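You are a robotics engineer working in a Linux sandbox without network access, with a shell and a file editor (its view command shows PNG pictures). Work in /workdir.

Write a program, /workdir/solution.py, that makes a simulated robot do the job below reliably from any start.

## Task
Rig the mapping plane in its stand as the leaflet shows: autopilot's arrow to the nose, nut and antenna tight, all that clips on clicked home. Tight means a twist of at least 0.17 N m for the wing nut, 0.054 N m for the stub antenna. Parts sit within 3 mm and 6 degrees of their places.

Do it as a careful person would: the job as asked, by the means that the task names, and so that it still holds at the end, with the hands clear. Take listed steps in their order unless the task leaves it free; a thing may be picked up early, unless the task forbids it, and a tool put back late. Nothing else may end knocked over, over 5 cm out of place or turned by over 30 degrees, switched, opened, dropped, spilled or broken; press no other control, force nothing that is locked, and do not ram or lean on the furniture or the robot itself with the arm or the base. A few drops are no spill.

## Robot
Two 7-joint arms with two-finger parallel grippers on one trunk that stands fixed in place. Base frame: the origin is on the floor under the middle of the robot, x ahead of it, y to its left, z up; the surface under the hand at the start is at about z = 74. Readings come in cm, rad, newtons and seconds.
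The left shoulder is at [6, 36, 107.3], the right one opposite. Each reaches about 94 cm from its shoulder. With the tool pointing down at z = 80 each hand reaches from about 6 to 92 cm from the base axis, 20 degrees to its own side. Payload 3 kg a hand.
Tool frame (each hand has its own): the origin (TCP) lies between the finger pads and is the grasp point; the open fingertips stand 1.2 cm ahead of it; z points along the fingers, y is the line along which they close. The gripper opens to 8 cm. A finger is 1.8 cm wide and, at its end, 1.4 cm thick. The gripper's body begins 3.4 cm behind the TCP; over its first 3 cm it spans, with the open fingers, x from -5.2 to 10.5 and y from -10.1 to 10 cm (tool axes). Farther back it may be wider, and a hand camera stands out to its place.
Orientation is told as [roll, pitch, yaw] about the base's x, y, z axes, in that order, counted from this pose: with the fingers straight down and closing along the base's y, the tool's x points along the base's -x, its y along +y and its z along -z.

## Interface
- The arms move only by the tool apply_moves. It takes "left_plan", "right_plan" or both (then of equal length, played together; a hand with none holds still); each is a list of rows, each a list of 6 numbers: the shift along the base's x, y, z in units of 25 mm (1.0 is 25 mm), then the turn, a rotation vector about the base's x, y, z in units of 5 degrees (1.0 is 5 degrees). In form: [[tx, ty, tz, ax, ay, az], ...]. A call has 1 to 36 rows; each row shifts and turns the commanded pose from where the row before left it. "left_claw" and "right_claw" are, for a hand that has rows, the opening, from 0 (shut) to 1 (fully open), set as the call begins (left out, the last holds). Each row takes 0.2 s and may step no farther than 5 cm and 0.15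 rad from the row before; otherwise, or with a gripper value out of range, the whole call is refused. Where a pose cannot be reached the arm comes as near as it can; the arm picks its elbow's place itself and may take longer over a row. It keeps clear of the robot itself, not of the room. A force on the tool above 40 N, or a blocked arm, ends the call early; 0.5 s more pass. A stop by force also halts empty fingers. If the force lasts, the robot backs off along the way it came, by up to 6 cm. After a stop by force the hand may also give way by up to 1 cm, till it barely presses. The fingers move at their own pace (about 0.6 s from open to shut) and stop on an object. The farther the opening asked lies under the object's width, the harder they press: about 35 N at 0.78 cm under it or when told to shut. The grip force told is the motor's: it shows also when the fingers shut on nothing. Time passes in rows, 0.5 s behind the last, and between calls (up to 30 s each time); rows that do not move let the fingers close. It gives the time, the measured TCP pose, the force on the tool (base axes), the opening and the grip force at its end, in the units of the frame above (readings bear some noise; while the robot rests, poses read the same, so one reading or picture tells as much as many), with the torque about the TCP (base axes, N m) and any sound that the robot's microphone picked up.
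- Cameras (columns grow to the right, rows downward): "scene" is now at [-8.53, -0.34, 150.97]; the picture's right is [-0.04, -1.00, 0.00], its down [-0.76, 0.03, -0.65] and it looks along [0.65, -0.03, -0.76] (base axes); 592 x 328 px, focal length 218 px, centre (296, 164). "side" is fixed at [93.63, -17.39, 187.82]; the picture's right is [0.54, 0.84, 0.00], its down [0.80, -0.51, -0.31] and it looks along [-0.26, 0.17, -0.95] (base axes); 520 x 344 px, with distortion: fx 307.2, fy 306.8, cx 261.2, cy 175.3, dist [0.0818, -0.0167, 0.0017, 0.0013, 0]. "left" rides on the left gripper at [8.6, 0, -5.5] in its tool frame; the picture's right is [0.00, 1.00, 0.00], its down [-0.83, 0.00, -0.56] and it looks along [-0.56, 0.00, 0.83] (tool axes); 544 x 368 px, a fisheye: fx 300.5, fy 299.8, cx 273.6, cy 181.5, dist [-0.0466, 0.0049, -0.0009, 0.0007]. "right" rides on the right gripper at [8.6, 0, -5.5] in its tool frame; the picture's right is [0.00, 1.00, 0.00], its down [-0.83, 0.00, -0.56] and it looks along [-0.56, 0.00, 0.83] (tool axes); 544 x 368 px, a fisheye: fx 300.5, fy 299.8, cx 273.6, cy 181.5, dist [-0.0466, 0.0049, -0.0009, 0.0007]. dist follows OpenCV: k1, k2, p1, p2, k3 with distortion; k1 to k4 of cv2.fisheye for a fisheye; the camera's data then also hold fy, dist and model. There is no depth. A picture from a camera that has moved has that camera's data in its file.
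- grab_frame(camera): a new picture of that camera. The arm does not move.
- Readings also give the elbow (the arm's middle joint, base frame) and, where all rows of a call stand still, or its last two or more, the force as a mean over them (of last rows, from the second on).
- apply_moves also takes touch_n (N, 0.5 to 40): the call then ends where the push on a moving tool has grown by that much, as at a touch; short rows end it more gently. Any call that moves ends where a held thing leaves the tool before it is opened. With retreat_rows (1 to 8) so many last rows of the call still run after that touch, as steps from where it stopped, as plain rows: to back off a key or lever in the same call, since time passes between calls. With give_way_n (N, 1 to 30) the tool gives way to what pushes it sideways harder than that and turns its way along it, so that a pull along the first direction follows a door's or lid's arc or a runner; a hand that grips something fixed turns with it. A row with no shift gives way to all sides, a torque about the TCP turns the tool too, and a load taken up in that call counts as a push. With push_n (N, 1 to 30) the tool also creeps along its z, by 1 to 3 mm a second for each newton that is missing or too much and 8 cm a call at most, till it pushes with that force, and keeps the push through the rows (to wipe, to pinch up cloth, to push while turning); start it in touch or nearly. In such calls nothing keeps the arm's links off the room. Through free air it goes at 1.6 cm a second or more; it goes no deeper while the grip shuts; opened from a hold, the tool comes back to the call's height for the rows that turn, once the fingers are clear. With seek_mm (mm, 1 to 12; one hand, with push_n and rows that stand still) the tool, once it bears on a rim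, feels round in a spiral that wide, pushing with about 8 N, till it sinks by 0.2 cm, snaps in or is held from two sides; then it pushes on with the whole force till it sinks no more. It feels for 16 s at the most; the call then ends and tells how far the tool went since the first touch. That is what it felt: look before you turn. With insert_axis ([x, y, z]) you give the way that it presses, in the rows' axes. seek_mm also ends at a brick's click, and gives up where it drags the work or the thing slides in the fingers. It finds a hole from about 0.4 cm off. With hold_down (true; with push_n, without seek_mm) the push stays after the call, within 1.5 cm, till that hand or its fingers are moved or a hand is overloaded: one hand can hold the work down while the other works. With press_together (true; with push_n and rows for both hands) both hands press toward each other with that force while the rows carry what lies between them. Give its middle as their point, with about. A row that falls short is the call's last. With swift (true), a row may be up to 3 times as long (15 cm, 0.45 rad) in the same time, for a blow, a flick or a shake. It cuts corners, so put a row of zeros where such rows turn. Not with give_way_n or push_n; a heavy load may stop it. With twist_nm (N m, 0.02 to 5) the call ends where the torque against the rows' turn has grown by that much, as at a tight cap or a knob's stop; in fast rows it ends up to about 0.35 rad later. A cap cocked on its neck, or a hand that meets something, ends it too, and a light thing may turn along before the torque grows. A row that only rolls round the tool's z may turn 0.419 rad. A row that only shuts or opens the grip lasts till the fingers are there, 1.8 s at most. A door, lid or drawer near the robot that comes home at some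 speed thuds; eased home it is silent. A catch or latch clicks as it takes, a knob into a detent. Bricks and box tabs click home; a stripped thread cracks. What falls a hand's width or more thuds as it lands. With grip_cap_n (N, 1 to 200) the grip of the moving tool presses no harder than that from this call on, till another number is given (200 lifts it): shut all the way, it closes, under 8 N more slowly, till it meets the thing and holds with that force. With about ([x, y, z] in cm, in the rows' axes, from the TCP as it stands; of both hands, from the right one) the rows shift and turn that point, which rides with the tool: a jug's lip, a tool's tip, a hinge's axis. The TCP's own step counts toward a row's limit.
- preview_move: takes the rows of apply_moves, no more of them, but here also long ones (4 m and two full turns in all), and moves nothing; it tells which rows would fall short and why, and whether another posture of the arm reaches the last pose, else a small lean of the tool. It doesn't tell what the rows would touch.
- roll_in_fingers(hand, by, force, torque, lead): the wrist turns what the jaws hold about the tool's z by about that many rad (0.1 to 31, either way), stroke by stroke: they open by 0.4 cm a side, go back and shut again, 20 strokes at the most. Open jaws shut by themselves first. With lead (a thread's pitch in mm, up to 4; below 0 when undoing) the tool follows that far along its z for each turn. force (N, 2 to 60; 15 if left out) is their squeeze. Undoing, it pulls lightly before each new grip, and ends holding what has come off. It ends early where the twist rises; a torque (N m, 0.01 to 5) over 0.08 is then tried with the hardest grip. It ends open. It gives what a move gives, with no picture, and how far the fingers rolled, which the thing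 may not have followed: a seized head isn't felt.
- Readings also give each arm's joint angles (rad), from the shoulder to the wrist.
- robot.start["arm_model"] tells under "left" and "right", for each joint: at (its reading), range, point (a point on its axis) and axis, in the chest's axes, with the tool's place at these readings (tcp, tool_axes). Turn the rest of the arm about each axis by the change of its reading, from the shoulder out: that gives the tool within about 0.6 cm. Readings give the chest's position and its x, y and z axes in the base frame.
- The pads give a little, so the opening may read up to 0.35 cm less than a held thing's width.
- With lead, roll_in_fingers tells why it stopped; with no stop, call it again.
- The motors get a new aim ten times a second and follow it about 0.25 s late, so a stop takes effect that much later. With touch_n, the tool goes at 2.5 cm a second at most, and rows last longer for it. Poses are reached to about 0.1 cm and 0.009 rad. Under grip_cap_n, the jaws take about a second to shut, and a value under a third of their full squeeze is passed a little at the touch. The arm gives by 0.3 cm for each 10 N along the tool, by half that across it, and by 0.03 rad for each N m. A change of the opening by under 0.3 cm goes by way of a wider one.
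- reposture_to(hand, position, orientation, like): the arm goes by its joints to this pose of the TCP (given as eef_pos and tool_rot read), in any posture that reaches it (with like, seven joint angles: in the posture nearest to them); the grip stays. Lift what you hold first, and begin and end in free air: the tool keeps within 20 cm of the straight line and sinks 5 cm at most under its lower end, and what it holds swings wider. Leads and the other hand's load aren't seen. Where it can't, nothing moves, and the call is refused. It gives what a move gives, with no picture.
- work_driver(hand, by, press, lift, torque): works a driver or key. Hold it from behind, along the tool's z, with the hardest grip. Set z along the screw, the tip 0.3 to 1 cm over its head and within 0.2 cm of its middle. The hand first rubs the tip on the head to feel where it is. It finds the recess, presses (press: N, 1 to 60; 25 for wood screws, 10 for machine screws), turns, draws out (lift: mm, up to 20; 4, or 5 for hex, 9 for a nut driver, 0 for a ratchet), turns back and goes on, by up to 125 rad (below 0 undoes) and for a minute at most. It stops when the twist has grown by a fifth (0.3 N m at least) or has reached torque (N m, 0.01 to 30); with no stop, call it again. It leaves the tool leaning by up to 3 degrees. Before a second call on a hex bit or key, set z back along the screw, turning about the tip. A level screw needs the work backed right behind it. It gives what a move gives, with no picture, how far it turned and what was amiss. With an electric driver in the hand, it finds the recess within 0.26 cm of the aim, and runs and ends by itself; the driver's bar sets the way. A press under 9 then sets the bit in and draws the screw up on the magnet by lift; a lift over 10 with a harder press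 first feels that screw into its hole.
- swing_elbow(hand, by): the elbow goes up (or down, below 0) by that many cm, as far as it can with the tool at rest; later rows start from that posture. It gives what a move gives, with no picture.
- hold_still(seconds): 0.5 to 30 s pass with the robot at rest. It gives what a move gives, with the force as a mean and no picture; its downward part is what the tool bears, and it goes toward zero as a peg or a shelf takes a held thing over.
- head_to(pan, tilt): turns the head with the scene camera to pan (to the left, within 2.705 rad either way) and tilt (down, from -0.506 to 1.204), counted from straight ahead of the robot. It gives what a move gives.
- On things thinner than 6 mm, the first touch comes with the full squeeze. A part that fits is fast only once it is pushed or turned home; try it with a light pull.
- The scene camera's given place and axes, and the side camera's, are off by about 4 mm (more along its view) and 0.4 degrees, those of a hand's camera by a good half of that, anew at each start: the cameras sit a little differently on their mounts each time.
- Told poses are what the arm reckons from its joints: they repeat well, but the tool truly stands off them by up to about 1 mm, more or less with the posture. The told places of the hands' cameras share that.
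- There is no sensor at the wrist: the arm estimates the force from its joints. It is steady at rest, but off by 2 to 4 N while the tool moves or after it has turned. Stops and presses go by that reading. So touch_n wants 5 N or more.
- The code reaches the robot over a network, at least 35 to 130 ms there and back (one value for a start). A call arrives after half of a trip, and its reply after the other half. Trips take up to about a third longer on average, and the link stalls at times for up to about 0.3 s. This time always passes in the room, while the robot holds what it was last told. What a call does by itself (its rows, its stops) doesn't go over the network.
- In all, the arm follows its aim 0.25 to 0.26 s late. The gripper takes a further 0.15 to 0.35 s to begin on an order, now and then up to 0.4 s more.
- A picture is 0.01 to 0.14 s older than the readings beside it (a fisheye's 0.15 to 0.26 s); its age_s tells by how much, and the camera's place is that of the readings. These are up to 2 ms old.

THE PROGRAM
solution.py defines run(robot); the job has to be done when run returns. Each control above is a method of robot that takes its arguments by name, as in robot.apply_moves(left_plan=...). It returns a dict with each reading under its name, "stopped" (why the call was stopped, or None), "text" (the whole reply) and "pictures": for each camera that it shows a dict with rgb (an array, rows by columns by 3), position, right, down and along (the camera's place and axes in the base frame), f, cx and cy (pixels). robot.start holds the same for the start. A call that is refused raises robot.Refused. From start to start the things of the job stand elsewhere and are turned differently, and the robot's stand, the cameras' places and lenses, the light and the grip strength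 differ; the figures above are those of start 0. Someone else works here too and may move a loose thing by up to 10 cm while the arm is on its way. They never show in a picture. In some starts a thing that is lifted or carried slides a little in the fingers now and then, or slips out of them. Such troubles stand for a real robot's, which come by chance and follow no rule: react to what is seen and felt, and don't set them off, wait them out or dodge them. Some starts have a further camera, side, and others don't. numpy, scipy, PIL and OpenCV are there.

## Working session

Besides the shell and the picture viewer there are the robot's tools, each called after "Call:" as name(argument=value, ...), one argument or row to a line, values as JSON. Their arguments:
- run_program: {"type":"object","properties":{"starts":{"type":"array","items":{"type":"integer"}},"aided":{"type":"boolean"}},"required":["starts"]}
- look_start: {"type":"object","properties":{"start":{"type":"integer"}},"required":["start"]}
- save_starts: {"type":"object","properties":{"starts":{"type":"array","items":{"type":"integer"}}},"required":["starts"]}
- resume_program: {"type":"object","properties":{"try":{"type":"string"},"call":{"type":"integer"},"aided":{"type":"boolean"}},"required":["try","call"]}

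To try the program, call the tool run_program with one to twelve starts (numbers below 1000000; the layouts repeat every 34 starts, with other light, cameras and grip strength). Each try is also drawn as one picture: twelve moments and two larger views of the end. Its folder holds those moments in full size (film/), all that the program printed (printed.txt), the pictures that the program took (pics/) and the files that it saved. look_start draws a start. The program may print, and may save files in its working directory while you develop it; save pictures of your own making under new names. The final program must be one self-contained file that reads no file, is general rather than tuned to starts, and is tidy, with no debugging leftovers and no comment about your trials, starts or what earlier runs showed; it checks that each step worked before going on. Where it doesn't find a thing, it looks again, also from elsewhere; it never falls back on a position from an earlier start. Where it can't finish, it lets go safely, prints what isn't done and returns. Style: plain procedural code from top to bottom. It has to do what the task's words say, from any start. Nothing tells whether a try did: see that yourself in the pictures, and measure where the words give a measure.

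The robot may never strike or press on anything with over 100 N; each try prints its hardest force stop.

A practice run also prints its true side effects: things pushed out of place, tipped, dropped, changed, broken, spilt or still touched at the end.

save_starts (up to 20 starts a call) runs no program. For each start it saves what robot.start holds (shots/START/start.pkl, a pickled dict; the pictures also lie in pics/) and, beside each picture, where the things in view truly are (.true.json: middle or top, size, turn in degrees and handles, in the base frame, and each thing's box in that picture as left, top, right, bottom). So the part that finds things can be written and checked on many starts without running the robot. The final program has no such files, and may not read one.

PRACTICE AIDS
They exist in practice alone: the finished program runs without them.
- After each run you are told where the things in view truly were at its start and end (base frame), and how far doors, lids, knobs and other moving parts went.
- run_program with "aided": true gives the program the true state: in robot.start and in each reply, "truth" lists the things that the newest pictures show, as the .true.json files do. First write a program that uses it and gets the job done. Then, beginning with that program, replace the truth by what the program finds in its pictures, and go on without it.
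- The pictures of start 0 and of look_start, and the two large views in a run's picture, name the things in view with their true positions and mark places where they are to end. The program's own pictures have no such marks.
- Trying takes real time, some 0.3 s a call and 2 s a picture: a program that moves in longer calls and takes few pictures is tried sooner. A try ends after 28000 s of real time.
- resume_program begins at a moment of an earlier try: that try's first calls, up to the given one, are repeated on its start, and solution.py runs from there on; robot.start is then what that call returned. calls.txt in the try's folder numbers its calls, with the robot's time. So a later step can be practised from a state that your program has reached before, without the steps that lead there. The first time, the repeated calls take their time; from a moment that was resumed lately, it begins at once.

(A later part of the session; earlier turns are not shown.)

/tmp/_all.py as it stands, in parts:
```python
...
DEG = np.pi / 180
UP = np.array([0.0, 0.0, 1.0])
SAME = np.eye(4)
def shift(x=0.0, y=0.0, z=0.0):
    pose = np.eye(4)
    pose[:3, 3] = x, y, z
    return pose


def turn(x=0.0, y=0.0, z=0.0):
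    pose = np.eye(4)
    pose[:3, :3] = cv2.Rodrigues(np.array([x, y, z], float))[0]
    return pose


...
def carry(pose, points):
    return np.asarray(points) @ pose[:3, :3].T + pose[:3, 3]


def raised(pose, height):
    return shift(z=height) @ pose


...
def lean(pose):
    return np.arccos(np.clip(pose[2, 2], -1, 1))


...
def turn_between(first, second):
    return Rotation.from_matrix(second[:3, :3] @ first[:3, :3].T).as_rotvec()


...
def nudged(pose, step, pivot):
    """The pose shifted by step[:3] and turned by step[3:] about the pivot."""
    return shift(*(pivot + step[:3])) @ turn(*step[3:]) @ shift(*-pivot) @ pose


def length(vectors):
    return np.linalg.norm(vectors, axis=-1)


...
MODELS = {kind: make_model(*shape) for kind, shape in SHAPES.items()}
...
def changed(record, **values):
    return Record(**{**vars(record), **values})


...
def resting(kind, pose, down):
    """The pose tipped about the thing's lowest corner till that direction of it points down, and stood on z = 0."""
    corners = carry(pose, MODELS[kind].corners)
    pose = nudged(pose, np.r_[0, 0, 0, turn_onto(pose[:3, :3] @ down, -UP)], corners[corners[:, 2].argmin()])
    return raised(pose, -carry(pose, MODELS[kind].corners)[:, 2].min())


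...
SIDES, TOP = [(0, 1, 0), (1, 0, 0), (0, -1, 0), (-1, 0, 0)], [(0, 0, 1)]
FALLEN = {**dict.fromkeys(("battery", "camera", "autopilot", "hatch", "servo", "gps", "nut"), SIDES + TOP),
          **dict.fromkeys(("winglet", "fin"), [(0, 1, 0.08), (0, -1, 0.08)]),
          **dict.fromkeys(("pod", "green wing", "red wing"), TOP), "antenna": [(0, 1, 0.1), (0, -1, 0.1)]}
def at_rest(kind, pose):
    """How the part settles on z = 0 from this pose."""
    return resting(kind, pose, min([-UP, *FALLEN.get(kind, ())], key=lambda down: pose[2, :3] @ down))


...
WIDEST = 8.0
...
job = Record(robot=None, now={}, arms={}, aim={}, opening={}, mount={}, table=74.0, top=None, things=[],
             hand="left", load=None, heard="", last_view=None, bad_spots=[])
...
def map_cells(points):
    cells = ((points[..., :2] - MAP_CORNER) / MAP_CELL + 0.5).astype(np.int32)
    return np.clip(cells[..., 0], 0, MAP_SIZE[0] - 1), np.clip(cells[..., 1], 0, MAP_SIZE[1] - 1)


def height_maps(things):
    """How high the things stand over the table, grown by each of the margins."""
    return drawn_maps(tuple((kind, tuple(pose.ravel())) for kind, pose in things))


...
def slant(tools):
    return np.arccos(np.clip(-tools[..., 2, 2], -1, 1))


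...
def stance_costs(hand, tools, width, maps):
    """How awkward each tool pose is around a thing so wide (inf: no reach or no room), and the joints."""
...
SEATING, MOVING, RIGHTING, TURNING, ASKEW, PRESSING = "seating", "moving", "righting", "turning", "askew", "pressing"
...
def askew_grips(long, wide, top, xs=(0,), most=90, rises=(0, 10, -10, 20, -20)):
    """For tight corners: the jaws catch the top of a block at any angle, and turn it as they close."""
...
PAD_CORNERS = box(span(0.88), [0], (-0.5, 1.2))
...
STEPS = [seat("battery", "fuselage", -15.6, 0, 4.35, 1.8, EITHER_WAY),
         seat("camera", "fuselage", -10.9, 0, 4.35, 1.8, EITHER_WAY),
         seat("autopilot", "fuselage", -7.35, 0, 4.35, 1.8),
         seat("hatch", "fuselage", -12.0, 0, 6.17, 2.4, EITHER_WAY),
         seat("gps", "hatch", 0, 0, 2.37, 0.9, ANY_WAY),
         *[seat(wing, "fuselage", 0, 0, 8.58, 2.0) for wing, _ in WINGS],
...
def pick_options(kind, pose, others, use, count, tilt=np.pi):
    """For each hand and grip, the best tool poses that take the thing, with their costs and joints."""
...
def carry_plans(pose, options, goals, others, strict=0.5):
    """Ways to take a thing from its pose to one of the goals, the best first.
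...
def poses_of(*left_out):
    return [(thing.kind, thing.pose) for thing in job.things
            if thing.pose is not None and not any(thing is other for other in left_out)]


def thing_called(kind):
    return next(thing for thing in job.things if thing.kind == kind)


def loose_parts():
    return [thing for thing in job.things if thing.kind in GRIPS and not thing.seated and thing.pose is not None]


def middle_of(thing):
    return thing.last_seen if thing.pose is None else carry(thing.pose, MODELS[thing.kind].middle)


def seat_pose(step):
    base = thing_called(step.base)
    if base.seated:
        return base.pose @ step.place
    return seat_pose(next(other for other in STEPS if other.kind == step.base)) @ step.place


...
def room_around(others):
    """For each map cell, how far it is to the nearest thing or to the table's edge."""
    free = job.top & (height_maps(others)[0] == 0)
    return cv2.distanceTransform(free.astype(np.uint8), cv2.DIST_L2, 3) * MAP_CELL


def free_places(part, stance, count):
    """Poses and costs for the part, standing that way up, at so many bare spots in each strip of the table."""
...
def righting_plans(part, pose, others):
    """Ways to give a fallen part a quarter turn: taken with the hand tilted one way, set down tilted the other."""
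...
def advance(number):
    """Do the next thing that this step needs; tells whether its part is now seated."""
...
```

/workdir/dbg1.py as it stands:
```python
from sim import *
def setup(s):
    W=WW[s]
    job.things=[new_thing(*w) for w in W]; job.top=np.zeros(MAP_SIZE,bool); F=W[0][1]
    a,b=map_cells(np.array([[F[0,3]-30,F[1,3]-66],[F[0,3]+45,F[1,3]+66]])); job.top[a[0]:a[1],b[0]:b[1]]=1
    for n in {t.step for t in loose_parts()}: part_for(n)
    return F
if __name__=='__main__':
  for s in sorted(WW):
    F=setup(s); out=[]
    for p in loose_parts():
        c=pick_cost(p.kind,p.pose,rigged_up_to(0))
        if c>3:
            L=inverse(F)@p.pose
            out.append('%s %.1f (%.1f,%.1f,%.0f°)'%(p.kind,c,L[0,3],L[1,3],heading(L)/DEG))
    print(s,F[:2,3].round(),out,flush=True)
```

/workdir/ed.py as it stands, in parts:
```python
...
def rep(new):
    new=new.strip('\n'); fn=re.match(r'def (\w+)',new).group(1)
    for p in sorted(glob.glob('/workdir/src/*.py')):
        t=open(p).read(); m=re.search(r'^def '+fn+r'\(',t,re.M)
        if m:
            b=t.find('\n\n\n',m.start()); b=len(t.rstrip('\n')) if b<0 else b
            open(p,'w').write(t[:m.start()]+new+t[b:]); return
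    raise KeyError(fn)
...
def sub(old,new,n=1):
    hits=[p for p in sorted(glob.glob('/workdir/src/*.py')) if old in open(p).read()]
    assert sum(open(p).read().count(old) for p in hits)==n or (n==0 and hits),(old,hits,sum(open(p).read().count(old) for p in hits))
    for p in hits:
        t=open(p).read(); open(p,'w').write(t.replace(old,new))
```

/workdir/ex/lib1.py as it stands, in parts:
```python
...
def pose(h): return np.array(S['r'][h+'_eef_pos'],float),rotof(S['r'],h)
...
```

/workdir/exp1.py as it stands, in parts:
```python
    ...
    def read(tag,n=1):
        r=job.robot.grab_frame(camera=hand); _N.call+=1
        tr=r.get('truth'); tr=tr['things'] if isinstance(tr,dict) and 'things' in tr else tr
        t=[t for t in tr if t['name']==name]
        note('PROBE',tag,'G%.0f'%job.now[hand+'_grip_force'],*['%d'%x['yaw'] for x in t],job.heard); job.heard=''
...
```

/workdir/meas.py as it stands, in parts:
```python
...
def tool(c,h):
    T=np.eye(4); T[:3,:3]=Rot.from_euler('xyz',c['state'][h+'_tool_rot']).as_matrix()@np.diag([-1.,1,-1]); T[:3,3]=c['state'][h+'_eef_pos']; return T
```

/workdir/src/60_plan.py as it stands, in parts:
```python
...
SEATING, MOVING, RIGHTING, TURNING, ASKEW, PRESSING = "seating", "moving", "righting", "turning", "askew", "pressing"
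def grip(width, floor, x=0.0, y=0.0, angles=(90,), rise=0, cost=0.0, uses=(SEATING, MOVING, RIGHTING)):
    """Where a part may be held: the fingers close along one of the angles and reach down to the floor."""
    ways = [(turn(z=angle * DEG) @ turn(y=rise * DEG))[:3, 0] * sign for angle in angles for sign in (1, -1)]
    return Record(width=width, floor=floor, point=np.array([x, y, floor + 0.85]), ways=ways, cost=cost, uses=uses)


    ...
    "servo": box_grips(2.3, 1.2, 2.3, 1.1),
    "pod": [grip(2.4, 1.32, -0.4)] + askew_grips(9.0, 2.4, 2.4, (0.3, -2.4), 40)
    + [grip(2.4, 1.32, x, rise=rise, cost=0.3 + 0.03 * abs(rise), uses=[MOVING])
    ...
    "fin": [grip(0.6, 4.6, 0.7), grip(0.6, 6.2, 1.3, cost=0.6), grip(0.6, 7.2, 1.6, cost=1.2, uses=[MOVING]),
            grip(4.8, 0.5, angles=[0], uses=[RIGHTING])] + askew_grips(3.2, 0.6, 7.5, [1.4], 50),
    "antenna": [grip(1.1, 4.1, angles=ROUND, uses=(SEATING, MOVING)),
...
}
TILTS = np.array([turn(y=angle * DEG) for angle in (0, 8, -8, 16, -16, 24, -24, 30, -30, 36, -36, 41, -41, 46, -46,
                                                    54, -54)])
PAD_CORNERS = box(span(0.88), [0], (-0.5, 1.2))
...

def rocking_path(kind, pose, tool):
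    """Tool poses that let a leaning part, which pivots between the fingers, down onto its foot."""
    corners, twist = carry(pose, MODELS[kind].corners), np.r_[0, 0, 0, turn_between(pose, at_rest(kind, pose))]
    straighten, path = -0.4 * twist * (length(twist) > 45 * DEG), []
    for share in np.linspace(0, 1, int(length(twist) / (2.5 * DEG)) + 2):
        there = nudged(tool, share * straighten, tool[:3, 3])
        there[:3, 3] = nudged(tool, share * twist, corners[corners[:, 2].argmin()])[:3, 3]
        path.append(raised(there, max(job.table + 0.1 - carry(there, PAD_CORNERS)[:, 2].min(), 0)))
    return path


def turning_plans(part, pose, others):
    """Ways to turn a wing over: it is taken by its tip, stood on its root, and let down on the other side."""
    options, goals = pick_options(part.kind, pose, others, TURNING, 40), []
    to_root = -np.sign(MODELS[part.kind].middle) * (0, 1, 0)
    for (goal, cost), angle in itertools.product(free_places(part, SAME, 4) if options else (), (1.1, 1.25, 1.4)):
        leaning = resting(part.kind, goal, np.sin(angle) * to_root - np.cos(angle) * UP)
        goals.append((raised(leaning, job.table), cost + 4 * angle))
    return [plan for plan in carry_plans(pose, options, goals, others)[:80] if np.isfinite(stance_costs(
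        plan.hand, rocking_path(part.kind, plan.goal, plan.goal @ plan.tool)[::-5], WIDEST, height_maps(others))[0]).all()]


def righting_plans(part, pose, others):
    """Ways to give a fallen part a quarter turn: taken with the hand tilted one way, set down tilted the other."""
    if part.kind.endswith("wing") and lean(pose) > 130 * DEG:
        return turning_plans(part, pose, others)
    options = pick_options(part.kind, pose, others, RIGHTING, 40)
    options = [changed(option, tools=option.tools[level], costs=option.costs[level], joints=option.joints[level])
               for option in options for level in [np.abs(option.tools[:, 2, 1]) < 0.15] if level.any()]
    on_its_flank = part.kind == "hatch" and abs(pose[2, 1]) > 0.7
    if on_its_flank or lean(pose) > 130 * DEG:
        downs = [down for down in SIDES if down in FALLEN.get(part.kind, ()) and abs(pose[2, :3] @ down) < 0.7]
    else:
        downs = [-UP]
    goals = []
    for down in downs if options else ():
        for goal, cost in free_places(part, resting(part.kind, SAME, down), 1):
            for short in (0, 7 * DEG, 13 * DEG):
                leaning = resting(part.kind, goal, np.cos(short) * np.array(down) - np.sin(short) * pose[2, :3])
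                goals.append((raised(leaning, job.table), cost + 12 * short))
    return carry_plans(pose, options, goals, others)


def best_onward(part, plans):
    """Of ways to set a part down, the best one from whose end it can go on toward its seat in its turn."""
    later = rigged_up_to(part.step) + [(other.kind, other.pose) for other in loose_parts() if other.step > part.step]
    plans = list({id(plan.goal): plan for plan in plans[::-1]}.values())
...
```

```bash
cd /workdir && grep "^pick " runs/*/log.txt | sed 's/ wing/wing/' | awk '{n=NF; if ($(n-2)=="lean" && $(n-1)>30) print $1, $2, int($(n-1)/10+0.5)*10, "->", int($n/10+0.5)*10}' | sed 's/\/log.txt:pick//' | sort | uniq -c
cat > t_right.py <<'E'
from dbg1 import *
import sys
for kind in sys.argv[1:]:
  for down in FALLEN[kind]:
    out=[]
    for yaw in range(0,360,45):
        F=setup(29 if 29 in WW else 0)
        p=thing_called(kind)
        for t in loose_parts():
            if t is not p: t.pose=seat_pose(STEPS[t.step]); t.seated=True
        p.pose=raised(shift(70,-38)@turn(z=yaw*DEG)@resting(kind,SAME,down),job.table)
        t=time.time(); pl=righting_plans(p,p.pose,poses_of(p))
        u=p.pose[:3,2]
        out.append('%d:'%(np.arctan2(u[1],u[0])/DEG)+('%.1f t%.0f s%.0f L%.0f x%+.1f'%(pl[0].cost,slant(p.pose@pl[0].tool)/DEG,slant(pl[0].goal@pl[0].tool)/DEG,lean(pl[0].goal)/DEG,(pl[0].goal@pl[0].tool)[2,0]) if pl else '-'))
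    print(kind,down,' | '.join(out),flush=True)
E
timeout 500 python t_right.py fin winglet antenna servo
```

```text
      1 runs/013_start36 hatch 180 -> 100
      2 runs/013_start36 hatch 180 -> 90
      2 runs/013_start36 hatch 90 -> 0
      3 runs/013_start36 servo 90 -> 10
      1 runs/013_start36 servo 90 -> 90
      1 runs/013_start64 battery 90 -> 10
      1 runs/013_start64 battery 90 -> 90
      1 runs/013_start88 autopilot 90 -> 10
      1 runs/013_start88 autopilot 90 -> 90
      1 runs/013_start88 servo 90 -> 10
      1 runs/014_start1 hatch 170 -> 90
      1 runs/014_start1 hatch 90 -> 0
      1 runs/014_start3 greenwing 160 -> 80
      1 runs/014_start3 greenwing 180 -> 70
      1 runs/014_start3 redwing 170 -> 60
      1 runs/014_start3 redwing 170 -> 70
      1 runs/014_start3 redwing 170 -> 80
      3 runs/016_start63 fin 100 -> 90
     25 runs/016_start63 fin 90 -> 90
      1 runs/016_start67 servo 90 -> 10
fin (0, 1, 0.08) 90:- | 135:- | 180:- | -135:- | -90:- | -45:- | 0:- | 44:-
fin (0, -1, 0.08) -90:- | -45:- | 0:- | 45:- | 90:- | 135:- | 180:- | -135:-
winglet (0, 1, 0.08) 90:- | 135:- | 180:- | -135:- | -90:- | -45:- | 0:- | 44:-
winglet (0, -1, 0.08) -90:- | -45:- | 0:- | 45:- | 90:- | 135:- | 180:- | -135:-
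antenna (0, 1, 0.1) 90:- | 135:- | 180:- | -135:- | -90:0.1 t30 s59 L7 x+0.9 | -45:-0.0 t30 s59 L7 x+0.9 | 0:0.3 t30 s59 L7 x+0.9 | 44:1.5 t41 s41 L13 x-0.7
antenna (0, -1, 0.1) -90:0.1 t30 s59 L7 x+0.9 | -45:-0.0 t30 s59 L7 x+0.9 | 0:0.3 t30 s59 L7 x+0.9 | 45:1.5 t41 s41 L13 x-0.7 | 90:- | 135:- | 180:- | -135:-
servo (0, 1, 0) 90:- | 135:- | 180:- | -135:- | -90:0.8 t30 s47 L13 x+0.7 | -45:0.7 t30 s47 L13 x+0.7 | 0:0.7 t30 s47 L13 x+0.7 | 44:-
servo (1, 0, 0) 0:0.7 t30 s47 L13 x+0.7 | 45:- | 90:- | 135:- | 180:- | -135:- | -90:0.8 t30 s47 L13 x+0.7 | -45:0.7 t30 s47 L13 x+0.7
servo (0, -1, 0) -90:0.8 t30 s47 L13 x+0.7 | -45:0.7 t30 s47 L13 x+0.7 | 0:0.8 t30 s47 L13 x+0.7 | 45:2.2 t46 s31 L13 x-0.5 | 90:- | 135:- | 180:- | -135:-
servo (-1, 0, 0) 180:- | -135:- | -90:0.7 t30 s47 L13 x+0.7 | -45:0.6 t30 s47 L13 x+0.7 | 0:0.8 t30 s47 L13 x+0.7 | 44:1.8 t46 s31 L13 x-0.5 | 89:- | 135:-
servo (0, 0, 1) 0:0.7 t30 s47 L103 x+0.7 | 44:- | 90:0.7 t30 s47 L103 x+0.7 | 135:0.6 t30 s47 L103 x+0.7 | 180:0.7 t30 s47 L103 x+0.7 | -135:1.6 t46 s31 L103 x-0.5 | -90:0.9 t30 s47 L103 x+0.7 | -45:0.9 t30 s47 L103 x+0.7
```

```bash
cd /workdir && timeout 570 python t_right.py battery camera autopilot hatch gps nut pod | cut -c1-220
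```

```text
battery (0, 1, 0) 90:- | 135:- | 180:- | -135:- | -90:0.2 t30 s53 L7 x+0.8 | -45:0.1 t30 s53 L7 x+0.8 | 0:0.1 t30 s53 L7 x+0.8 | 44:-
battery (1, 0, 0) 0:0.3 t30 s53 L7 x+0.8 | 45:- | 90:- | 135:- | 180:- | -135:- | -90:-0.9 t54 s36 L0 x-0.6 | -45:0.3 t30 s53 L7 x+0.8
battery (0, -1, 0) -90:0.1 t30 s53 L7 x+0.8 | -45:0.0 t30 s53 L7 x+0.8 | 0:0.6 t30 s53 L7 x+0.8 | 45:1.4 t41 s36 L13 x-0.6 | 90:- | 135:- | 180:- | -135:-
battery (-1, 0, 0) 180:- | -135:1.3 t36 s47 L7 x+0.7 | -90:-1.0 t54 s36 L0 x-0.6 | -45:0.0 t30 s53 L7 x+0.8 | 0:1.2 t24 s53 L13 x+0.8 | 44:1.7 t41 s36 L13 x-0.6 | 89:- | 135:-
battery (0, 0, 1) 0:1.6 t30 s53 L97 x+0.8 | 44:1.3 t24 s59 L97 x+0.9 | 90:0.1 t24 s59 L97 x+0.9 | 135:-0.0 t24 s59 L97 x+0.9 | 180:0.2 t24 s59 L97 x+0.9 | -135:1.2 t30 s47 L103 x+0.7 | -90:1.5 t46 s37 L97 x-0.6 | -45:-
camera (0, 1, 0) 90:- | 135:- | 180:- | -135:- | -90:0.1 t30 s53 L7 x+0.8 | -45:0.0 t30 s53 L7 x+0.8 | 0:0.1 t30 s53 L7 x+0.8 | 44:-
camera (1, 0, 0) 0:0.1 t30 s53 L7 x+0.8 | 45:- | 90:- | 135:- | 180:- | -135:- | -90:0.1 t30 s53 L7 x+0.8 | -45:0.0 t30 s53 L7 x+0.8
camera (0, -1, 0) -90:-0.0 t36 s47 L7 x+0.7 | -45:-0.1 t36 s47 L7 x+0.7 | 0:0.7 t30 s53 L7 x+0.8 | 45:1.3 t41 s36 L13 x-0.6 | 90:- | 135:- | 180:- | -135:1.6 t36 s47 L7 x+0.7
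camera (-1, 0, 0) 180:- | -135:- | -90:0.1 t30 s53 L7 x+0.8 | -45:-0.0 t30 s53 L7 x+0.8 | 0:0.5 t30 s53 L7 x+0.8 | 44:1.3 t41 s36 L13 x-0.6 | 89:- | 135:-
camera (0, 0, 1) 0:0.7 t30 s53 L97 x+0.8 | 44:0.6 t30 s53 L97 x+0.8 | 90:0.4 t30 s53 L97 x+0.8 | 135:0.5 t46 s37 L97 x-0.6 | 180:0.1 t30 s53 L97 x+0.8 | -135:-0.0 t30 s53 L97 x+0.8 | -90:0.1 t30 s53 L97 x+0.8 | -45:1.2 t
autopilot (0, 1, 0) 90:- | 135:- | 180:- | -135:- | -90:0.1 t30 s53 L7 x+0.8 | -45:-0.0 t30 s53 L7 x+0.8 | 0:0.0 t30 s53 L7 x+0.8 | 44:-
autopilot (1, 0, 0) 0:0.0 t30 s53 L7 x+0.8 | 45:- | 90:- | 135:- | 180:- | -135:- | -90:0.1 t30 s53 L7 x+0.8 | -45:-0.0 t30 s53 L7 x+0.8
autopilot (0, -1, 0) -90:0.1 t30 s53 L7 x+0.8 | -45:-0.1 t30 s53 L7 x+0.8 | 0:0.4 t30 s53 L7 x+0.8 | 45:1.5 t41 s36 L13 x-0.6 | 90:- | 135:- | 180:- | -135:-
autopilot (-1, 0, 0) 180:- | -135:- | -90:0.1 t30 s53 L7 x+0.8 | -45:-0.1 t30 s53 L7 x+0.8 | 0:0.4 t30 s53 L7 x+0.8 | 44:1.5 t41 s36 L13 x-0.6 | 89:- | 135:-
autopilot (0, 0, 1) 0:1.2 t30 s47 L103 x+0.7 | 44:1.0 t30 s47 L103 x+0.7 | 90:1.0 t30 s47 L103 x+0.7 | 135:0.9 t30 s47 L103 x+0.7 | 180:1.2 t30 s47 L103 x+0.7 | -135:1.1 t30 s47 L103 x+0.7 | -90:1.1 t30 s47 L103 x+0.7 | 
hatch (0, 1, 0) 90:1.0 t8 s69 L90 x+0.9 | 135:- | 180:1.0 t8 s69 L90 x+0.9 | -135:1.1 t8 s69 L90 x-0.9 | -90:1.0 t8 s69 L90 x+0.9 | -45:- | 0:1.1 t8 s69 L90 x+0.9 | 44:1.2 t8 s69 L90 x+0.9
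hatch (1, 0, 0) 0:0.4 t36 s54 L0 x+0.8 | 45:- | 90:1.7 t41 s42 L7 x-0.7 | 135:1.6 t24 s59 L7 x+0.9 | 180:2.2 t24 s59 L7 x+0.9 | -135:1.9 t24 s59 L7 x+0.9 | -90:-0.4 t54 s36 L0 x+0.6 | -45:-0.6 t54 s36 L0 x+0.6
hatch (0, -1, 0) -90:1.0 t8 s69 L90 x+0.9 | -45:0.9 t8 s69 L90 x-0.9 | 0:1.0 t8 s69 L90 x+0.9 | 45:1.1 t8 s69 L90 x-0.9 | 90:- | 135:- | 180:1.5 t8 s69 L90 x+0.9 | -135:1.2 t8 s69 L90 x-0.9
hatch (-1, 0, 0) 180:5.3 t16 s67 L7 x+0.9 | -135:0.2 t54 s36 L0 x+0.6 | -90:-0.4 t54 s36 L0 x+0.6 | -45:1.6 t24 s59 L7 x+0.9 | 0:2.8 t16 s67 L7 x+0.9 | 44:2.7 t30 s47 L13 x-0.7 | 89:1.6 t41 s42 L7 x-0.7 | 135:-
hatch (0, 0, 1) 0:- | 44:0.6 t30 s60 L90 x+0.9 | 90:-1.1 t24 s66 L90 x+0.9 | 135:-0.7 t30 s60 L90 x+0.9 | 180:-0.8 t24 s66 L90 x+0.9 | -135:0.2 t16 s67 L97 x+0.9 | -90:- | -45:-
gps (0, 1, 0) 90:- | 135:- | 180:- | -135:- | -90:1.1 t30 s47 L13 x+0.7 | -45:1.0 t30 s47 L13 x+0.7 | 0:1.2 t30 s47 L13 x+0.7 | 44:-
gps (1, 0, 0) 0:1.4 t30 s47 L13 x+0.7 | 45:2.2 t46 s31 L13 x-0.5 | 90:- | 135:- | 180:- | -135:- | -90:1.1 t30 s47 L13 x+0.7 | -45:1.0 t30 s47 L13 x+0.7
gps (0, -1, 0) -90:1.1 t30 s47 L13 x+0.7 | -45:1.0 t30 s47 L13 x+0.7 | 0:1.2 t30 s47 L13 x+0.7 | 45:- | 90:- | 135:- | 180:- | -135:-
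gps (-1, 0, 0) 180:- | -135:- | -90:1.3 t30 s47 L13 x+0.7 | -45:1.2 t30 s47 L13 x+0.7 | 0:1.1 t30 s47 L13 x+0.7 | 44:- | 89:- | 135:-
gps (0, 0, 1) 0:- | 44:- | 90:1.2 t30 s47 L103 x+0.7 | 135:1.4 t41 s36 L103 x-0.6 | 180:1.5 t30 s47 L103 x+0.7 | -135:- | -90:- | -45:-Traceback (most recent call last):
  File "/workdir/t_right.py", line 8, in <module>
    p=thing_called(kind)
  File "/tmp/_all.py", line 1283, in thing_called
    return next(thing for thing in job.things if thing.kind == kind)
StopIteration
```

```bash
cd /workdir && cat ed.py && python - <<'E'
from ed import *
import re
p='src/60_plan.py'; s=open(p).read()
s=s.replace("for short in (0, 7 * DEG, 13 * DEG):","for short in np.radians([0, 7, 13, 19]):")
s=s.replace("goals.append((raised(leaning, job.table), cost + 12 * short))","goals.append((raised(leaning, job.table), cost + 12 * short + 2 * (short > 15 * DEG)))")
s=s.replace("""TILTS = np.array([turn(y=angle * DEG) for angle in (0, 8, -8, 16, -16, 24, -24, 30, -30, 36, -36, 41, -41, 46, -46,
                                                    54, -54)])""","""TILTS = np.array([turn(y=angle * DEG) for angle in (0, 8, -8, 16, -16, 24, -24, 30, -30, 36, -36, 41, -41, 46, -46,
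                                                    54, -54, -34)])""")
s=s.replace("grip(4.8, 0.5, angles=[0], uses=[RIGHTING])","grip(4.8, 0.6, angles=[0], uses=[RIGHTING])")
open(p,'w').write(s)
E
sed -i 's/setup(29 if 29 in WW else 0)/setup(0)/' t_right.py; timeout 570 python t_right.py fin winglet nut pod | cut -c1-220
```

```text
"""rep(file, name, text): replace a top-level function; sub(file, old, new): replace a unique string"""
import glob,re
def path(f): return glob.glob(f'/workdir/src/{f}*.py')[0]
def rep(new):
    new=new.strip('\n'); fn=re.match(r'def (\w+)',new).group(1)
    for p in sorted(glob.glob('/workdir/src/*.py')):
        t=open(p).read(); m=re.search(r'^def '+fn+r'\(',t,re.M)
        if m:
            b=t.find('\n\n\n',m.start()); b=len(t.rstrip('\n')) if b<0 else b
            open(p,'w').write(t[:m.start()]+new+t[b:]); return
    raise KeyError(fn)
def drop(fn):
    for p in sorted(glob.glob('/workdir/src/*.py')):
        t=open(p).read(); m=re.search(r'^def '+fn+r'\(',t,re.M)
        if m:
            b=t.find('\n\n\n',m.start())
            open(p,'w').write(t[:m.start()]+t[b+3:] if b>=0 else t[:m.start()].rstrip('\n')+'\n'); return
    raise KeyError(fn)
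def sub(old,new,n=1):
    hits=[p for p in sorted(glob.glob('/workdir/src/*.py')) if old in open(p).read()]
    assert sum(open(p).read().count(old) for p in hits)==n or (n==0 and hits),(old,hits,sum(open(p).read().count(old) for p in hits))
    for p in hits:
        t=open(p).read(); open(p,'w').write(t.replace(old,new))
fin (0, 1, 0.08) 90:- | 135:- | 180:- | -135:- | -90:- | -45:4.9 t30 s45 L19 x+0.7 | 0:4.9 t30 s45 L19 x+0.7 | 44:-
fin (0, -1, 0.08) -90:- | -45:- | 0:- | 45:- | 90:- | 135:- | 180:- | -135:-
winglet (0, 1, 0.08) 90:- | 135:- | 180:- | -135:- | -90:- | -45:- | 0:- | 44:-
winglet (0, -1, 0.08) -90:- | -45:4.3 t30 s45 L19 x+0.7 | 0:4.5 t30 s45 L19 x+0.7 | 45:- | 90:- | 135:- | 180:- | -135:-
nut (0, 1, 0) 90:- | 135:- | 180:- | -135:- | -90:- | -45:- | 0:1.8 t30 s47 L13 x+0.7 | 44:-
nut (1, 0, 0) 0:1.6 t30 s47 L13 x+0.7 | 45:- | 90:- | 135:- | 180:- | -135:- | -90:- | -45:4.9 t24 s47 L19 x+0.7
nut (0, -1, 0) -90:- | -45:- | 0:1.8 t30 s47 L13 x+0.7 | 45:- | 90:- | 135:- | 180:- | -135:-
nut (-1, 0, 0) 180:- | -135:- | -90:- | -45:- | 0:- | 44:- | 89:- | 135:-
nut (0, 0, 1) 0:- | 44:- | 90:- | 135:- | 180:- | -135:- | -90:- | -45:-
pod (0, 0, 1) 0:- | 44:- | 90:- | 135:- | 180:- | -135:- | -90:- | -45:-
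```

```bash
cd /workdir && cat > t2.py <<'E'
from dbg1 import *
print({s:WW[s][0][1][:2,3].round().tolist() for s in WW if any(w[0]=='nut' for w in WW[s])})
for kind,down in (('fin',(0,-1,.08)),('winglet',(0,-1,.08)),('nut',(0,0,1)),('nut',(0,-1,0))):
    F=setup(29 if kind!='nut' else 0)
    p=thing_called(kind)
    for t in loose_parts():
        if t is not p: t.pose=seat_pose(STEPS[t.step]); t.seated=True
    p.pose=raised(shift(70,-38)@turn(z=45*DEG)@resting(kind,SAME,down),job.table)
    op=pick_options(kind,p.pose,poses_of(p),RIGHTING,40)
    for o in op: print(kind,o.hand,(slant(o.tools)/DEG*np.sign(o.tools[:,2,0])).round(),o.costs.round(1))
    pl=righting_plans(p,p.pose,poses_of(p))
    seen=set()
    for q in pl:
        k='t%.0f s%.0f L%.0f x%+.1f'%(slant(p.pose@q.tool)/DEG,slant(q.goal@q.tool)/DEG,lean(q.goal)/DEG,(q.goal@q.tool)[2,0])
        if k not in seen: seen.add(k); print('   ',round(q.cost,1),k)
E
timeout 500 python t2.py
```

```text
{0: [61.0, 10.0], 1: [61.0, -5.0], 2: [65.0, -5.0], 3: [55.0, 0.0], 4: [60.0, -0.0], 5: [51.0, 5.0], 6: [60.0, -0.0], 7: [65.0, -5.0], 8: [61.0, -5.0], 9: [55.0, 10.0], 10: [50.0, 5.0], 11: [61.0, -5.0], 12: [61.0, 5.0], 13: [61.0, -0.0], 14: [55.0, -5.0], 15: [55.0, 10.0], 16: [65.0, -5.0], 17: [71.0, -0.0], 18: [70.0, -0.0], 19: [61.0, 5.0], 20: [71.0, -5.0], 21: [61.0, -5.0], 22: [55.0, 0.0], 23: [65.0, 10.0], 24: [60.0, 15.0], 25: [61.0, -5.0], 26: [60.0, -5.0], 27: [70.0, -0.0], 28: [65.0, -5.0], 30: [61.0, -5.0], 31: [51.0, 5.0], 32: [61.0, 10.0], 33: [60.0, -0.0]}
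fin right [  0.  -8. -16.  24. -24.  30. -30.  36.  41.  16.] [0.2 0.4 0.6 0.8 0.8 1.  1.  1.1 1.3 1.6]
    4.0 t30 s45 L19 x+0.7
    4.2 t41 s34 L19 x-0.6
    4.3 t24 s51 L19 x+0.8
winglet right [  0.  -8. -16.  24. -24.  16.  30. -30.  36.   8.  41.  46.] [0.2 0.4 0.6 0.8 0.8 0.9 1.  1.  1.1 1.4 1.4 2.4]
    4.5 t30 s45 L19 x+0.7
    4.8 t41 s34 L19 x-0.6
    5.8 t46 s29 L19 x-0.5
nut right [  0.   0.   8.  -8.   0.   0.   0.   0.  -8.   8.   8.  -8.  -8.   8.  16. -16.  16. -16.  24. -24.  24. -24.  30. -30.  30. -30.   0.   0.  36. -16.  16.   8.  -8.
  -8.   8.  36.  16. -16.  -8.   8.] [0.2 0.2 0.4 0.4 0.5 0.5 0.5 0.5 0.6 0.6 0.7 0.7 0.8 0.8 0.9 0.9 0.9 0.9 1.1 1.1 1.1 1.1 1.2 1.2 1.3 1.3 1.4 1.4 1.5 1.5 1.5 1.6 1.6 1.7 1.7 1.8 1.8 1.8 1.8 1.8]
nut right [  0.   0.   8.  -8.  -8.   8.   0.   0. -17.  17.  17. -17.  17. -17.  22. -22.  22. -22.   0.   0. -22.  22.  28. -28.  16. -16. -33.  33. -28.  28. -37.  33. -33.
  16. -16. -17.  17. -39.  39.  24.] [0.5 0.5 0.7 0.7 0.8 0.8 0.9 0.9 0.9 0.9 0.9 0.9 1.  1.  1.  1.  1.1 1.1 1.1 1.1 1.1 1.1 1.2 1.2 1.3 1.3 1.3 1.3 1.4 1.4 1.6 1.7 1.7 1.8 1.8 1.8 1.8 1.8 1.8 2. ]
```

```bash
cd /workdir && cp -r src src_bak3 && python - <<'E'
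from ed import *
sub("54, -54, -34)])","54, -54)])")
rep('''
def rocking_path(kind, pose, tool):
    """Tool poses that let a leaning part, which pivots between the fingers, down onto its foot."""
    corners, twist = carry(pose, MODELS[kind].corners), np.r_[0, 0, 0, turn_between(pose, at_rest(kind, pose))]
    straighten, pivot, path = -0.4 * twist * (length(twist) > 45 * DEG), corners[corners[:, 2].argmin()], []
    for share in np.linspace(0, 1, int(length(twist) / (2.5 * DEG)) + 2):
        rocked, there = nudged(SAME, share * twist, pivot), nudged(tool, share * straighten, tool[:3, 3])
        there[:3, 3] = carry(rocked, tool[:3, 3]) + (pivot[2] - carry(rocked, corners)[:, 2].min()) * UP
        path.append(raised(there, max(job.table + 0.1 - carry(there, PAD_CORNERS)[:, 2].min(), 0)))
    return path
''')
rep('''
def turning_plans(part, pose, others):
    """Ways to turn a long part over: it is taken by one end, stood on the other, and let down beyond that."""
    options, goals = pick_options(part.kind, pose, others, TURNING, 40), []
    for (goal, cost), angle in itertools.product(free_places(part, SAME, 4) if options else (), (1.1, 1.25, 1.4)):
        along = MODELS[part.kind].middle - options[0].hold.point
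        leaning = resting(part.kind, goal, np.sin(angle) * np.round(along / length(along)) - np.cos(angle) * UP)
        goals.append((raised(leaning, job.table), cost + 4 * angle))
    return [plan for plan in carry_plans(pose, options, goals, others)[:80] if np.isfinite(stance_costs(
        plan.hand, rocking_path(part.kind, plan.goal, plan.goal @ plan.tool)[::-5], WIDEST, height_maps(others))[0]).all()]
''')
rep('''
def righting_plans(part, pose, others):
    """Ways to give a fallen part a quarter turn: taken with the hand tilted one way, set down tilted the other."""
    if lean(pose) > 130 * DEG and FALLEN.get(part.kind) == TOP:
        return turning_plans(part, pose, others)
    if lean(pose) > 130 * DEG or part.kind == "hatch" and abs(pose[2, 1]) > 0.7:
        downs = [down for down in SIDES if down in FALLEN.get(part.kind, ()) and abs(pose[2, :3] @ down) < 0.7]
    else:
        downs = [-UP]
    options, plans = pick_options(part.kind, pose, others, RIGHTING, 400), []
    for down in np.array(downs):
        fitting, goals = [], []
        for option in options:
            level = np.abs(option.tools[:, :3, 1] @ np.transpose([UP, pose[:3, :3] @ down])).max(1) < 0.15
            if level.any():
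                fitting.append(changed(option, tools=option.tools[level], costs=option.costs[level],
                                       joints=option.joints[level]))
        for goal, cost in free_places(part, resting(part.kind, SAME, down), 1) if fitting else ():
            for short, price in ((0, 0), (7 * DEG, 1.5), (13 * DEG, 2.7), (16 * DEG, 4), (19 * DEG, 6)):
                leaning = resting(part.kind, goal, np.cos(short) * down - np.sin(short) * pose[2, :3])
                goals.append((raised(leaning, job.table), cost + price))
        plans += carry_plans(pose, fitting, goals, others)
    return sorted(plans, key=lambda plan: plan.cost)
''')
sub('''"pod": [grip(2.4, 1.32, -0.4)] + askew_grips(9.0, 2.4, 2.4, (0.3, -2.4), 40)''','''"pod": [grip(2.4, 1.32, -0.4), grip(2.4, 1.32, 0.6, uses=[TURNING])] + askew_grips(9.0, 2.4, 2.4, (0.3, -2.4), 40)''')
E
timeout 200 python t2.py | cut -c1-150; sed -i "s/out.append('%d:'%/out.append('%.0fs '%(time.time()-t)+'%d:'%/" t_right.py; timeout 370 python t_right.py fin winglet nut pod antenna hatch "red wing"| cut -c1-250
```

```text
{0: [61.0, 10.0], 1: [61.0, -5.0], 2: [65.0, -5.0], 3: [55.0, 0.0], 4: [60.0, -0.0], 5: [51.0, 5.0], 6: [60.0, -0.0], 7: [65.0, -5.0], 8: [61.0, -5.0]
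fin right [  0.  -8. -16.  24. -24.  30. -30.  36.  41.  16.] [0.2 0.4 0.6 0.8 0.8 1.  1.  1.1 1.3 1.6]
    2.2 t30 s48 L16 x+0.7
    4.0 t30 s45 L19 x+0.7
    4.2 t41 s34 L19 x-0.6
    4.3 t24 s51 L19 x+0.8
winglet right [  0.  -8. -16.  24. -24.  16.  30. -30.  36.   8.  41.  46.] [0.2 0.4 0.6 0.8 0.8 0.9 1.  1.  1.1 1.4 1.4 2.4]
    2.8 t30 s48 L16 x+0.7
    3.9 t46 s32 L16 x-0.5
    4.6 t30 s45 L19 x+0.7
    4.8 t41 s34 L19 x-0.6
    5.8 t46 s29 L19 x-0.5
nut right [  0.   0.   8.  -8.   0.   0.   0.   0.  -8.   8.   8.  -8.  -8.   8.  16. -16.  16. -16.  24. -24.  24. -24.  30. -30.  30. -30.   0.   0.
  -8.   8.  36.  16. -16.  -8.   8.] [0.2 0.2 0.4 0.4 0.5 0.5 0.5 0.5 0.6 0.6 0.7 0.7 0.8 0.8 0.9 0.9 0.9 0.9 1.1 1.1 1.1 1.1 1.2 1.2 1.3 1.3 1.4 1.4 
nut right [  0.   0.   8.  -8.  -8.   8.   0.   0. -17.  17.  17. -17.  17. -17.  22. -22.  22. -22.   0.   0. -22.  22.  28. -28.  16. -16. -33.  33.
 -16. -17.  17. -39.  39.  24. -24.] [0.5 0.5 0.7 0.7 0.8 0.8 0.9 0.9 0.9 0.9 0.9 0.9 1.  1.  1.  1.  1.1 1.1 1.1 1.1 1.1 1.1 1.2 1.2 1.3 1.3 1.3 1.3 
    2.7 t30 s47 L13 x+0.7
    3.0 t46 s31 L13 x-0.5
    3.6 t30 s44 L16 x+0.7
    3.7 t41 s33 L16 x-0.5
    4.2 t46 s28 L16 x-0.5
    5.5 t30 s41 L19 x+0.7
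    5.7 t41 s30 L19 x-0.5
    5.8 t24 s47 L19 x+0.7
    6.2 t46 s25 L19 x-0.4
fin (0, 1, 0.08) 0s 90:- | 0s 135:- | 0s 180:- | 0s -135:- | 0s -90:- | 0s -45:2.9 t30 s48 L16 x+0.7 | 0s 0:3.0 t30 s48 L16 x+0.7 | 0s 44:-
fin (0, -1, 0.08) 0s -90:- | 0s -45:- | 0s 0:- | 0s 45:- | 0s 90:- | 0s 135:- | 0s 180:- | 0s -135:-
winglet (0, 1, 0.08) 0s 90:- | 0s 135:- | 0s 180:- | 0s -135:- | 0s -90:- | 0s -45:- | 0s 0:- | 0s 44:-
winglet (0, -1, 0.08) 0s -90:- | 0s -45:2.5 t30 s48 L16 x+0.7 | 0s 0:2.8 t30 s48 L16 x+0.7 | 0s 45:- | 0s 90:- | 0s 135:- | 0s 180:- | 0s -135:-
nut (0, 1, 0) 0s 90:- | 0s 135:- | 0s 180:- | 0s -135:- | 0s -90:- | 0s -45:2.7 t30 s47 L13 x+0.7 | 0s 0:1.8 t30 s47 L13 x+0.7 | 0s 44:-
nut (1, 0, 0) 0s 0:1.5 t30 s47 L13 x+0.7 | 0s 45:- | 0s 90:- | 0s 135:- | 0s 180:- | 0s -135:- | 0s -90:- | 0s -45:1.8 t30 s47 L13 x+0.7
nut (0, -1, 0) 0s -90:- | 0s -45:2.7 t30 s47 L13 x+0.7 | 0s 0:1.8 t30 s47 L13 x+0.7 | 0s 45:- | 0s 90:- | 0s 135:- | 0s 180:- | 0s -135:-
nut (-1, 0, 0) 0s 180:- | 0s -135:- | 0s -90:- | 0s -45:- | 0s 0:- | 0s 44:- | 0s 89:- | 0s 135:-
nut (0, 0, 1) 0s 0:1.8 t30 s47 L103 x+0.7 | 0s 44:- | 0s 90:- | 0s 135:- | 0s 180:- | 0s -135:- | 0s -90:- | 0s -45:1.8 t30 s47 L103 x+0.7
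pod (0, 0, 1) 0s 0:- | 0s 44:- | 1s 90:5.5 t30 s70 L80 x+0.9 | 1s 135:5.1 t30 s70 L80 x+0.9 | 0s 180:- | 1s -135:6.6 t41 s59 L80 x-0.9 | 0s -90:- | 0s -45:-
antenna (0, 1, 0.1) 0s 90:- | 0s 135:- | 0s 180:- | 0s -135:- | 0s -90:- | 0s -45:0.4 t30 s59 L7 x+0.9 | 0s 0:0.6 t30 s59 L7 x+0.9 | 0s 44:2.6 t41 s41 L13 x-0.7
antenna (0, -1, 0.1) 0s -90:- | 0s -45:0.4 t30 s59 L7 x+0.9 | 0s 0:0.6 t30 s59 L7 x+0.9 | 0s 45:2.6 t41 s41 L13 x-0.7 | 0s 90:- | 0s 135:- | 0s 180:- | 0s -135:-
hatch (0, 1, 0) 0s 90:1.1 t8 s69 L90 x+0.9 | 0s 135:1.2 t8 s69 L90 x+0.9 | 0s 180:1.3 t8 s69 L90 x+0.9 | 0s -135:1.0 t8 s69 L90 x+0.9 | 0s -90:1.1 t8 s69 L90 x+0.9 | 0s -45:1.4 t8 s69 L90 x+0.9 | 0s 0:1.3 t8 s69 L90 x+0.9 | 0s 44:1.0 t8 s69 L90 x+0.9
hatch (1, 0, 0) 1s 0:-0.5 t46 s44 L0 x+0.7 | 1s 45:0.0 t54 s36 L0 x-0.6 | 1s 90:0.3 t54 s36 L0 x-0.6 | 1s 135:1.0 t54 s36 L0 x-0.6 | 0s 180:2.6 t24 s59 L7 x+0.9 | 0s -135:0.4 t54 s36 L0 x+0.6 | 1s -90:-0.2 t54 s36 L0 x+0.6 | 1s -45:-0.4 t54 s36 L0 x+
hatch (0, -1, 0) 0s -90:1.1 t8 s69 L90 x-0.9 | 0s -45:1.0 t8 s69 L90 x+0.9 | 0s 0:1.0 t8 s69 L90 x-0.9 | 0s 45:1.0 t8 s69 L90 x+0.9 | 0s 90:1.0 t8 s69 L90 x+0.9 | 0s 135:1.4 t8 s69 L90 x+0.9 | 0s 180:1.2 t8 s69 L90 x+0.9 | 0s -135:1.0 t8 s69 L90 x+0.
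hatch (-1, 0, 0) 0s 180:2.7 t8 s69 L13 x+0.9 | 1s -135:0.5 t54 s36 L0 x+0.6 | 1s -90:-0.1 t54 s36 L0 x+0.6 | 0s -45:1.9 t24 s59 L7 x+0.9 | 0s 0:2.9 t8 s69 L13 x+0.9 | 0s 44:3.0 t30 s47 L13 x-0.7 | 1s 89:0.8 t54 s29 L7 x-0.5 | 1s 135:1.9 t24 s59 L7 x+
hatch (0, 0, 1) 1s 0:-0.5 t24 s66 L90 x+0.9 | 2s 44:-0.5 t30 s60 L90 x-0.9 | 2s 90:-0.8 t24 s66 L90 x+0.9 | 2s 135:-0.7 t24 s66 L90 x+0.9 | 1s 180:-0.4 t24 s66 L90 x+0.9 | 1s -135:-0.8 t24 s66 L90 x+0.9 | 2s -90:-1.1 t24 s66 L90 x+0.9 | 1s -45:-0.6 t
red wing (0, 0, 1) 1s 0:6.6 t46 s62 L72 x-0.9 | 0s 44:- | 0s 90:- | 0s 135:- | 0s 180:- | 0s -135:- | 0s -90:- | 1s -45:7.3 t46 s62 L72 x-0.9
```

```bash
cd /workdir && python - <<'E'
from ed import *
sub("free_places(part, resting(part.kind, SAME, down), 1) if fitting","free_places(part, resting(part.kind, SAME, down), 3) if fitting")
E
cat > t3.py <<'E'
from sim import *
from dbg1 import setup
rng=np.random.default_rng(int(sys.argv[1]))
for kind in sys.argv[3:]:
  for i in range(int(sys.argv[2])):
    s=rng.choice(sorted(WW)); F=setup(s)
    ps=[t for t in loose_parts() if t.kind==kind]
    if not ps: continue
    p=ps[rng.integers(len(ps))]; n=p.step
    for t in loose_parts():
        if t.step<n: t.pose=seat_pose(STEPS[t.step]); t.seated=True
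        t.staged=True
    down=FALLEN[kind][rng.integers(len(FALLEN[kind]))]
    room=room_around(poses_of(p))
    for _ in range(1000):
        f=rng.random(); c=f*middle_of(p)+(1-f)*seat_pose(STEPS[n])[:3,3]+rng.normal(0,4,3)
        pose=raised(shift(*c[:2])@turn(z=rng.random()*6.3)@resting(kind,SAME,down),job.table)
        if room[map_cells(carry(pose,MODELS[kind].skin))].min()>0.1: break
    p.pose=pose; t=time.time(); print(s,kind,down,(pose-F)[:2,3].round(),end=': ')
    try:
        for k in range(8):
            if advance(n): print('OK',end=' '); break
        else: print('!!LOOP',end=' ')
    except Trouble as e: print('!!FAIL',e,end=' ')
    print('%.0fs'%(time.time()-t),flush=True)
E
(timeout 550 python t3.py 1 10 fin winglet antenna > /tmp/a.txt 2>&1 &) ; sleep 3; timeout 550 python t3.py 2 8 nut pod gps servo > /tmp/b.txt 2>&1; sleep 5; cat /tmp/a.txt /tmp/b.txt | cut -c1-200
```

```text
16 fin (0, -1, 0.08) [ 19. -17.]: [fin t16] [fin t30] OK 2s
9 fin (0, -1, 0.08) [ 15. -12.]: [SLIDE fin 6 t8] [fin t0] [fin t30] OK 2s
27 fin (0, 1, 0.08) [-13. -31.]: [fin t30] OK 1s
30 fin (0, 1, 0.08) [ 10. -15.]: [antenna t0] [SLIDE fin 9 t23] [fin t8] [fin t30] OK 4s
25 fin (0, -1, 0.08) [ 16. -22.]: [fin t0] [fin t30] OK 2s
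26 fin (0, -1, 0.08) [12. -7.]: [SLIDE fin 9 t0] [fin t8] [fin t30] OK 3s
16 fin (0, -1, 0.08) [ 11. -14.]: !!FAIL there is no way to get at the fin 1s
15 fin (0, 1, 0.08) [-14. -29.]: [fin t24] L19 s51 OK 1s
31 fin (0, -1, 0.08) [ 7. -9.]: !!FAIL there is no way to get at the fin 0s
31 fin (0, -1, 0.08) [ 8. -8.]: !!FAIL there is no way to get at the fin 0s
2 winglet (0, 1, 0.08) [-5. 38.]: [winglet t41] [winglet t46] OK 1s
13 winglet (0, -1, 0.08) [7. 6.]: !!FAIL there is no way to get at the winglet 0s
15 winglet (0, -1, 0.08) [ -6. -21.]: [winglet t30] [winglet t30] OK 1s
16 winglet (0, -1, 0.08) [ 12. -12.]: [winglet t0] [SLIDE winglet 6 t8] [winglet t8] [winglet t30] OK 11s
29 winglet (0, 1, 0.08) [9. 9.]: [SLIDE winglet 6 t0] [winglet t8] [winglet t30] OK 4s
4 winglet (0, -1, 0.08) [ 16. -11.]: [SLIDE winglet 4 t0] [winglet t8] [winglet t46] OK 6s
14 winglet (0, -1, 0.08) [  8. -22.]: [SLIDE winglet 9 t16] [winglet t46] OK 3s
5 winglet (0, -1, 0.08) [  8. -33.]: [winglet t24] [winglet t46] OK 1s
15 winglet (0, -1, 0.08) [12.  8.]: [winglet t46] OK 1s
7 winglet (0, -1, 0.08) [  8. -17.]: !!FAIL there is no way to get at the winglet 2s
5 antenna (0, 1, 0.1) [11. -7.]: !!FAIL there is no way to get at the antenna 0s
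33 antenna (0, 1, 0.1) [  9. -10.]: [SLIDE antenna 9 t27] [antenna t15] [antenna t24] OK 3s
33 antenna (0, -1, 0.1) [12. -9.]: !!FAIL there is no way to get at the antenna 0s
11 antenna (0, -1, 0.1) [  8. -11.]: !!FAIL there is no way to get at the antenna 0s
29 antenna (0, -1, 0.1) [-16. -24.]: [antenna t30] OK 2s
26 antenna (0, -1, 0.1) [-11.  -9.]: [SLIDE antenna 9 t32] [antenna t46] OK 7s
5 antenna (0, 1, 0.1) [ 8. -7.]: !!FAIL there is no way to get at the antenna 0s
29 antenna (0, 1, 0.1) [-14. -21.]: [antenna t41] OK 1s
18 antenna (0, -1, 0.1) [ 10. -11.]: !!FAIL there is no way to get at the antenna 0s
6 antenna (0, -1, 0.1) [ 18. -16.]: [antenna t28] [antenna t30] OK 4s
28 nut (1, 0, 0) [ 9. 30.]: [SLIDE nut 9 t0] [nut t30] OK 7s
19 nut (0, -1, 0) [20.  9.]: [SLIDE nut 2 t0] [nut t17] [nut t30] OK 7s
19 nut (-1, 0, 0) [17. 13.]: [nut t8] [nut t30] OK 2s
16 nut (0, 0, 1) [ 8. 15.]: !!FAIL there is no way to get at the nut 4s
3 nut (-1, 0, 0) [18. 29.]: [nut t24] L19 s47 OK 2s
33 nut (0, 1, 0) [ 6. 30.]: [nut t46] OK 2s
18 nut (1, 0, 0) [ 7. 10.]: !!FAIL there is no way to get at the nut 1s
8 nut (-1, 0, 0) [ 9. 23.]: [nut t30] OK 1s
32 pod (0, 0, 1) [-16. -22.]: [pod t0] [pod t41] L80 s59 OK 5s
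21 pod (0, 0, 1) [-16. -16.]: [pod t8] [pod t46] L80 s54 OK 5s
29 pod (0, 0, 1) [-16. -22.]: [pod t8] [pod t30] L80 s70 OK 5s
19 pod (0, 0, 1) [-11. -29.]: [pod t41] L80 s59 OK 2s
28 pod (0, 0, 1) [-20. -26.]: [pod t41] L80 s59 OK 1s
32 pod (0, 0, 1) [-13.  -7.]: [pod t30 ASKEW 0.8[0.3 0.9 0. ] f1.3] [pod t30] L80 s70 OK 5s
27 pod (0, 0, 1) [-12. -31.]: [pod t8] [pod t30] L80 s70 OK 4s
33 pod (0, 0, 1) [-21. -21.]: [SLIDE pod 9 t32] OK 1s
26 gps (0, 1, 0) [-9. 17.]: [gps t30] [gps t30] OK 6s
0 gps (-1, 0, 0) [-20.  22.]: [gps t46] OK 3s
29 gps (-1, 0, 0) [-10.  10.]: [gps t33] [gps t46] OK 5s
18 gps (-1, 0, 0) [-22.  17.]: [gps t30] OK 4s
1 gps (-1, 0, 0) [-16.  14.]: [gps t15] [gps t46] OK 5s
29 gps (0, 1, 0) [-6.  5.]: [SLIDE gps 9 t23] [gps t46] OK 7s
15 gps (0, 0, 1) [-13.  13.]: [gps t41] [gps t46] OK 6s
5 gps (0, 1, 0) [-9. 13.]: [gps t15] [gps t30] OK 4s
16 servo (-1, 0, 0) [-17.  30.]: [servo t24] OK 1s
18 servo (-1, 0, 0) [-10.  -5.]: [pod t26] [SLIDE servo 9 t23] [servo t46] OK 4s
7 servo (0, 0, 1) [ 7. 16.]: !!FAIL there is no way to get at the servo 1s
28 servo (0, 0, 1) [-7. -8.]: [pod t12] [SLIDE servo 9 t27] [servo t46] [servo t46] OK 4s
2 servo (0, 0, 1) [  8. -12.]: [winglet t8] [winglet t8] [SLIDE servo 9 t20] [servo t46] [servo t41] OK 13s
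4 servo (0, 0, 1) [-16.   9.]: [servo t8] [servo t46] [servo t30] OK 4s
0 servo (0, -1, 0) [ 7. -8.]: !!FAIL there is no way to get at the servo 0s
3 servo (0, 0, 1) [-7. 15.]: [SLIDE servo 6 t27] [servo t0] [servo t46] [servo t46] OK 11s
```

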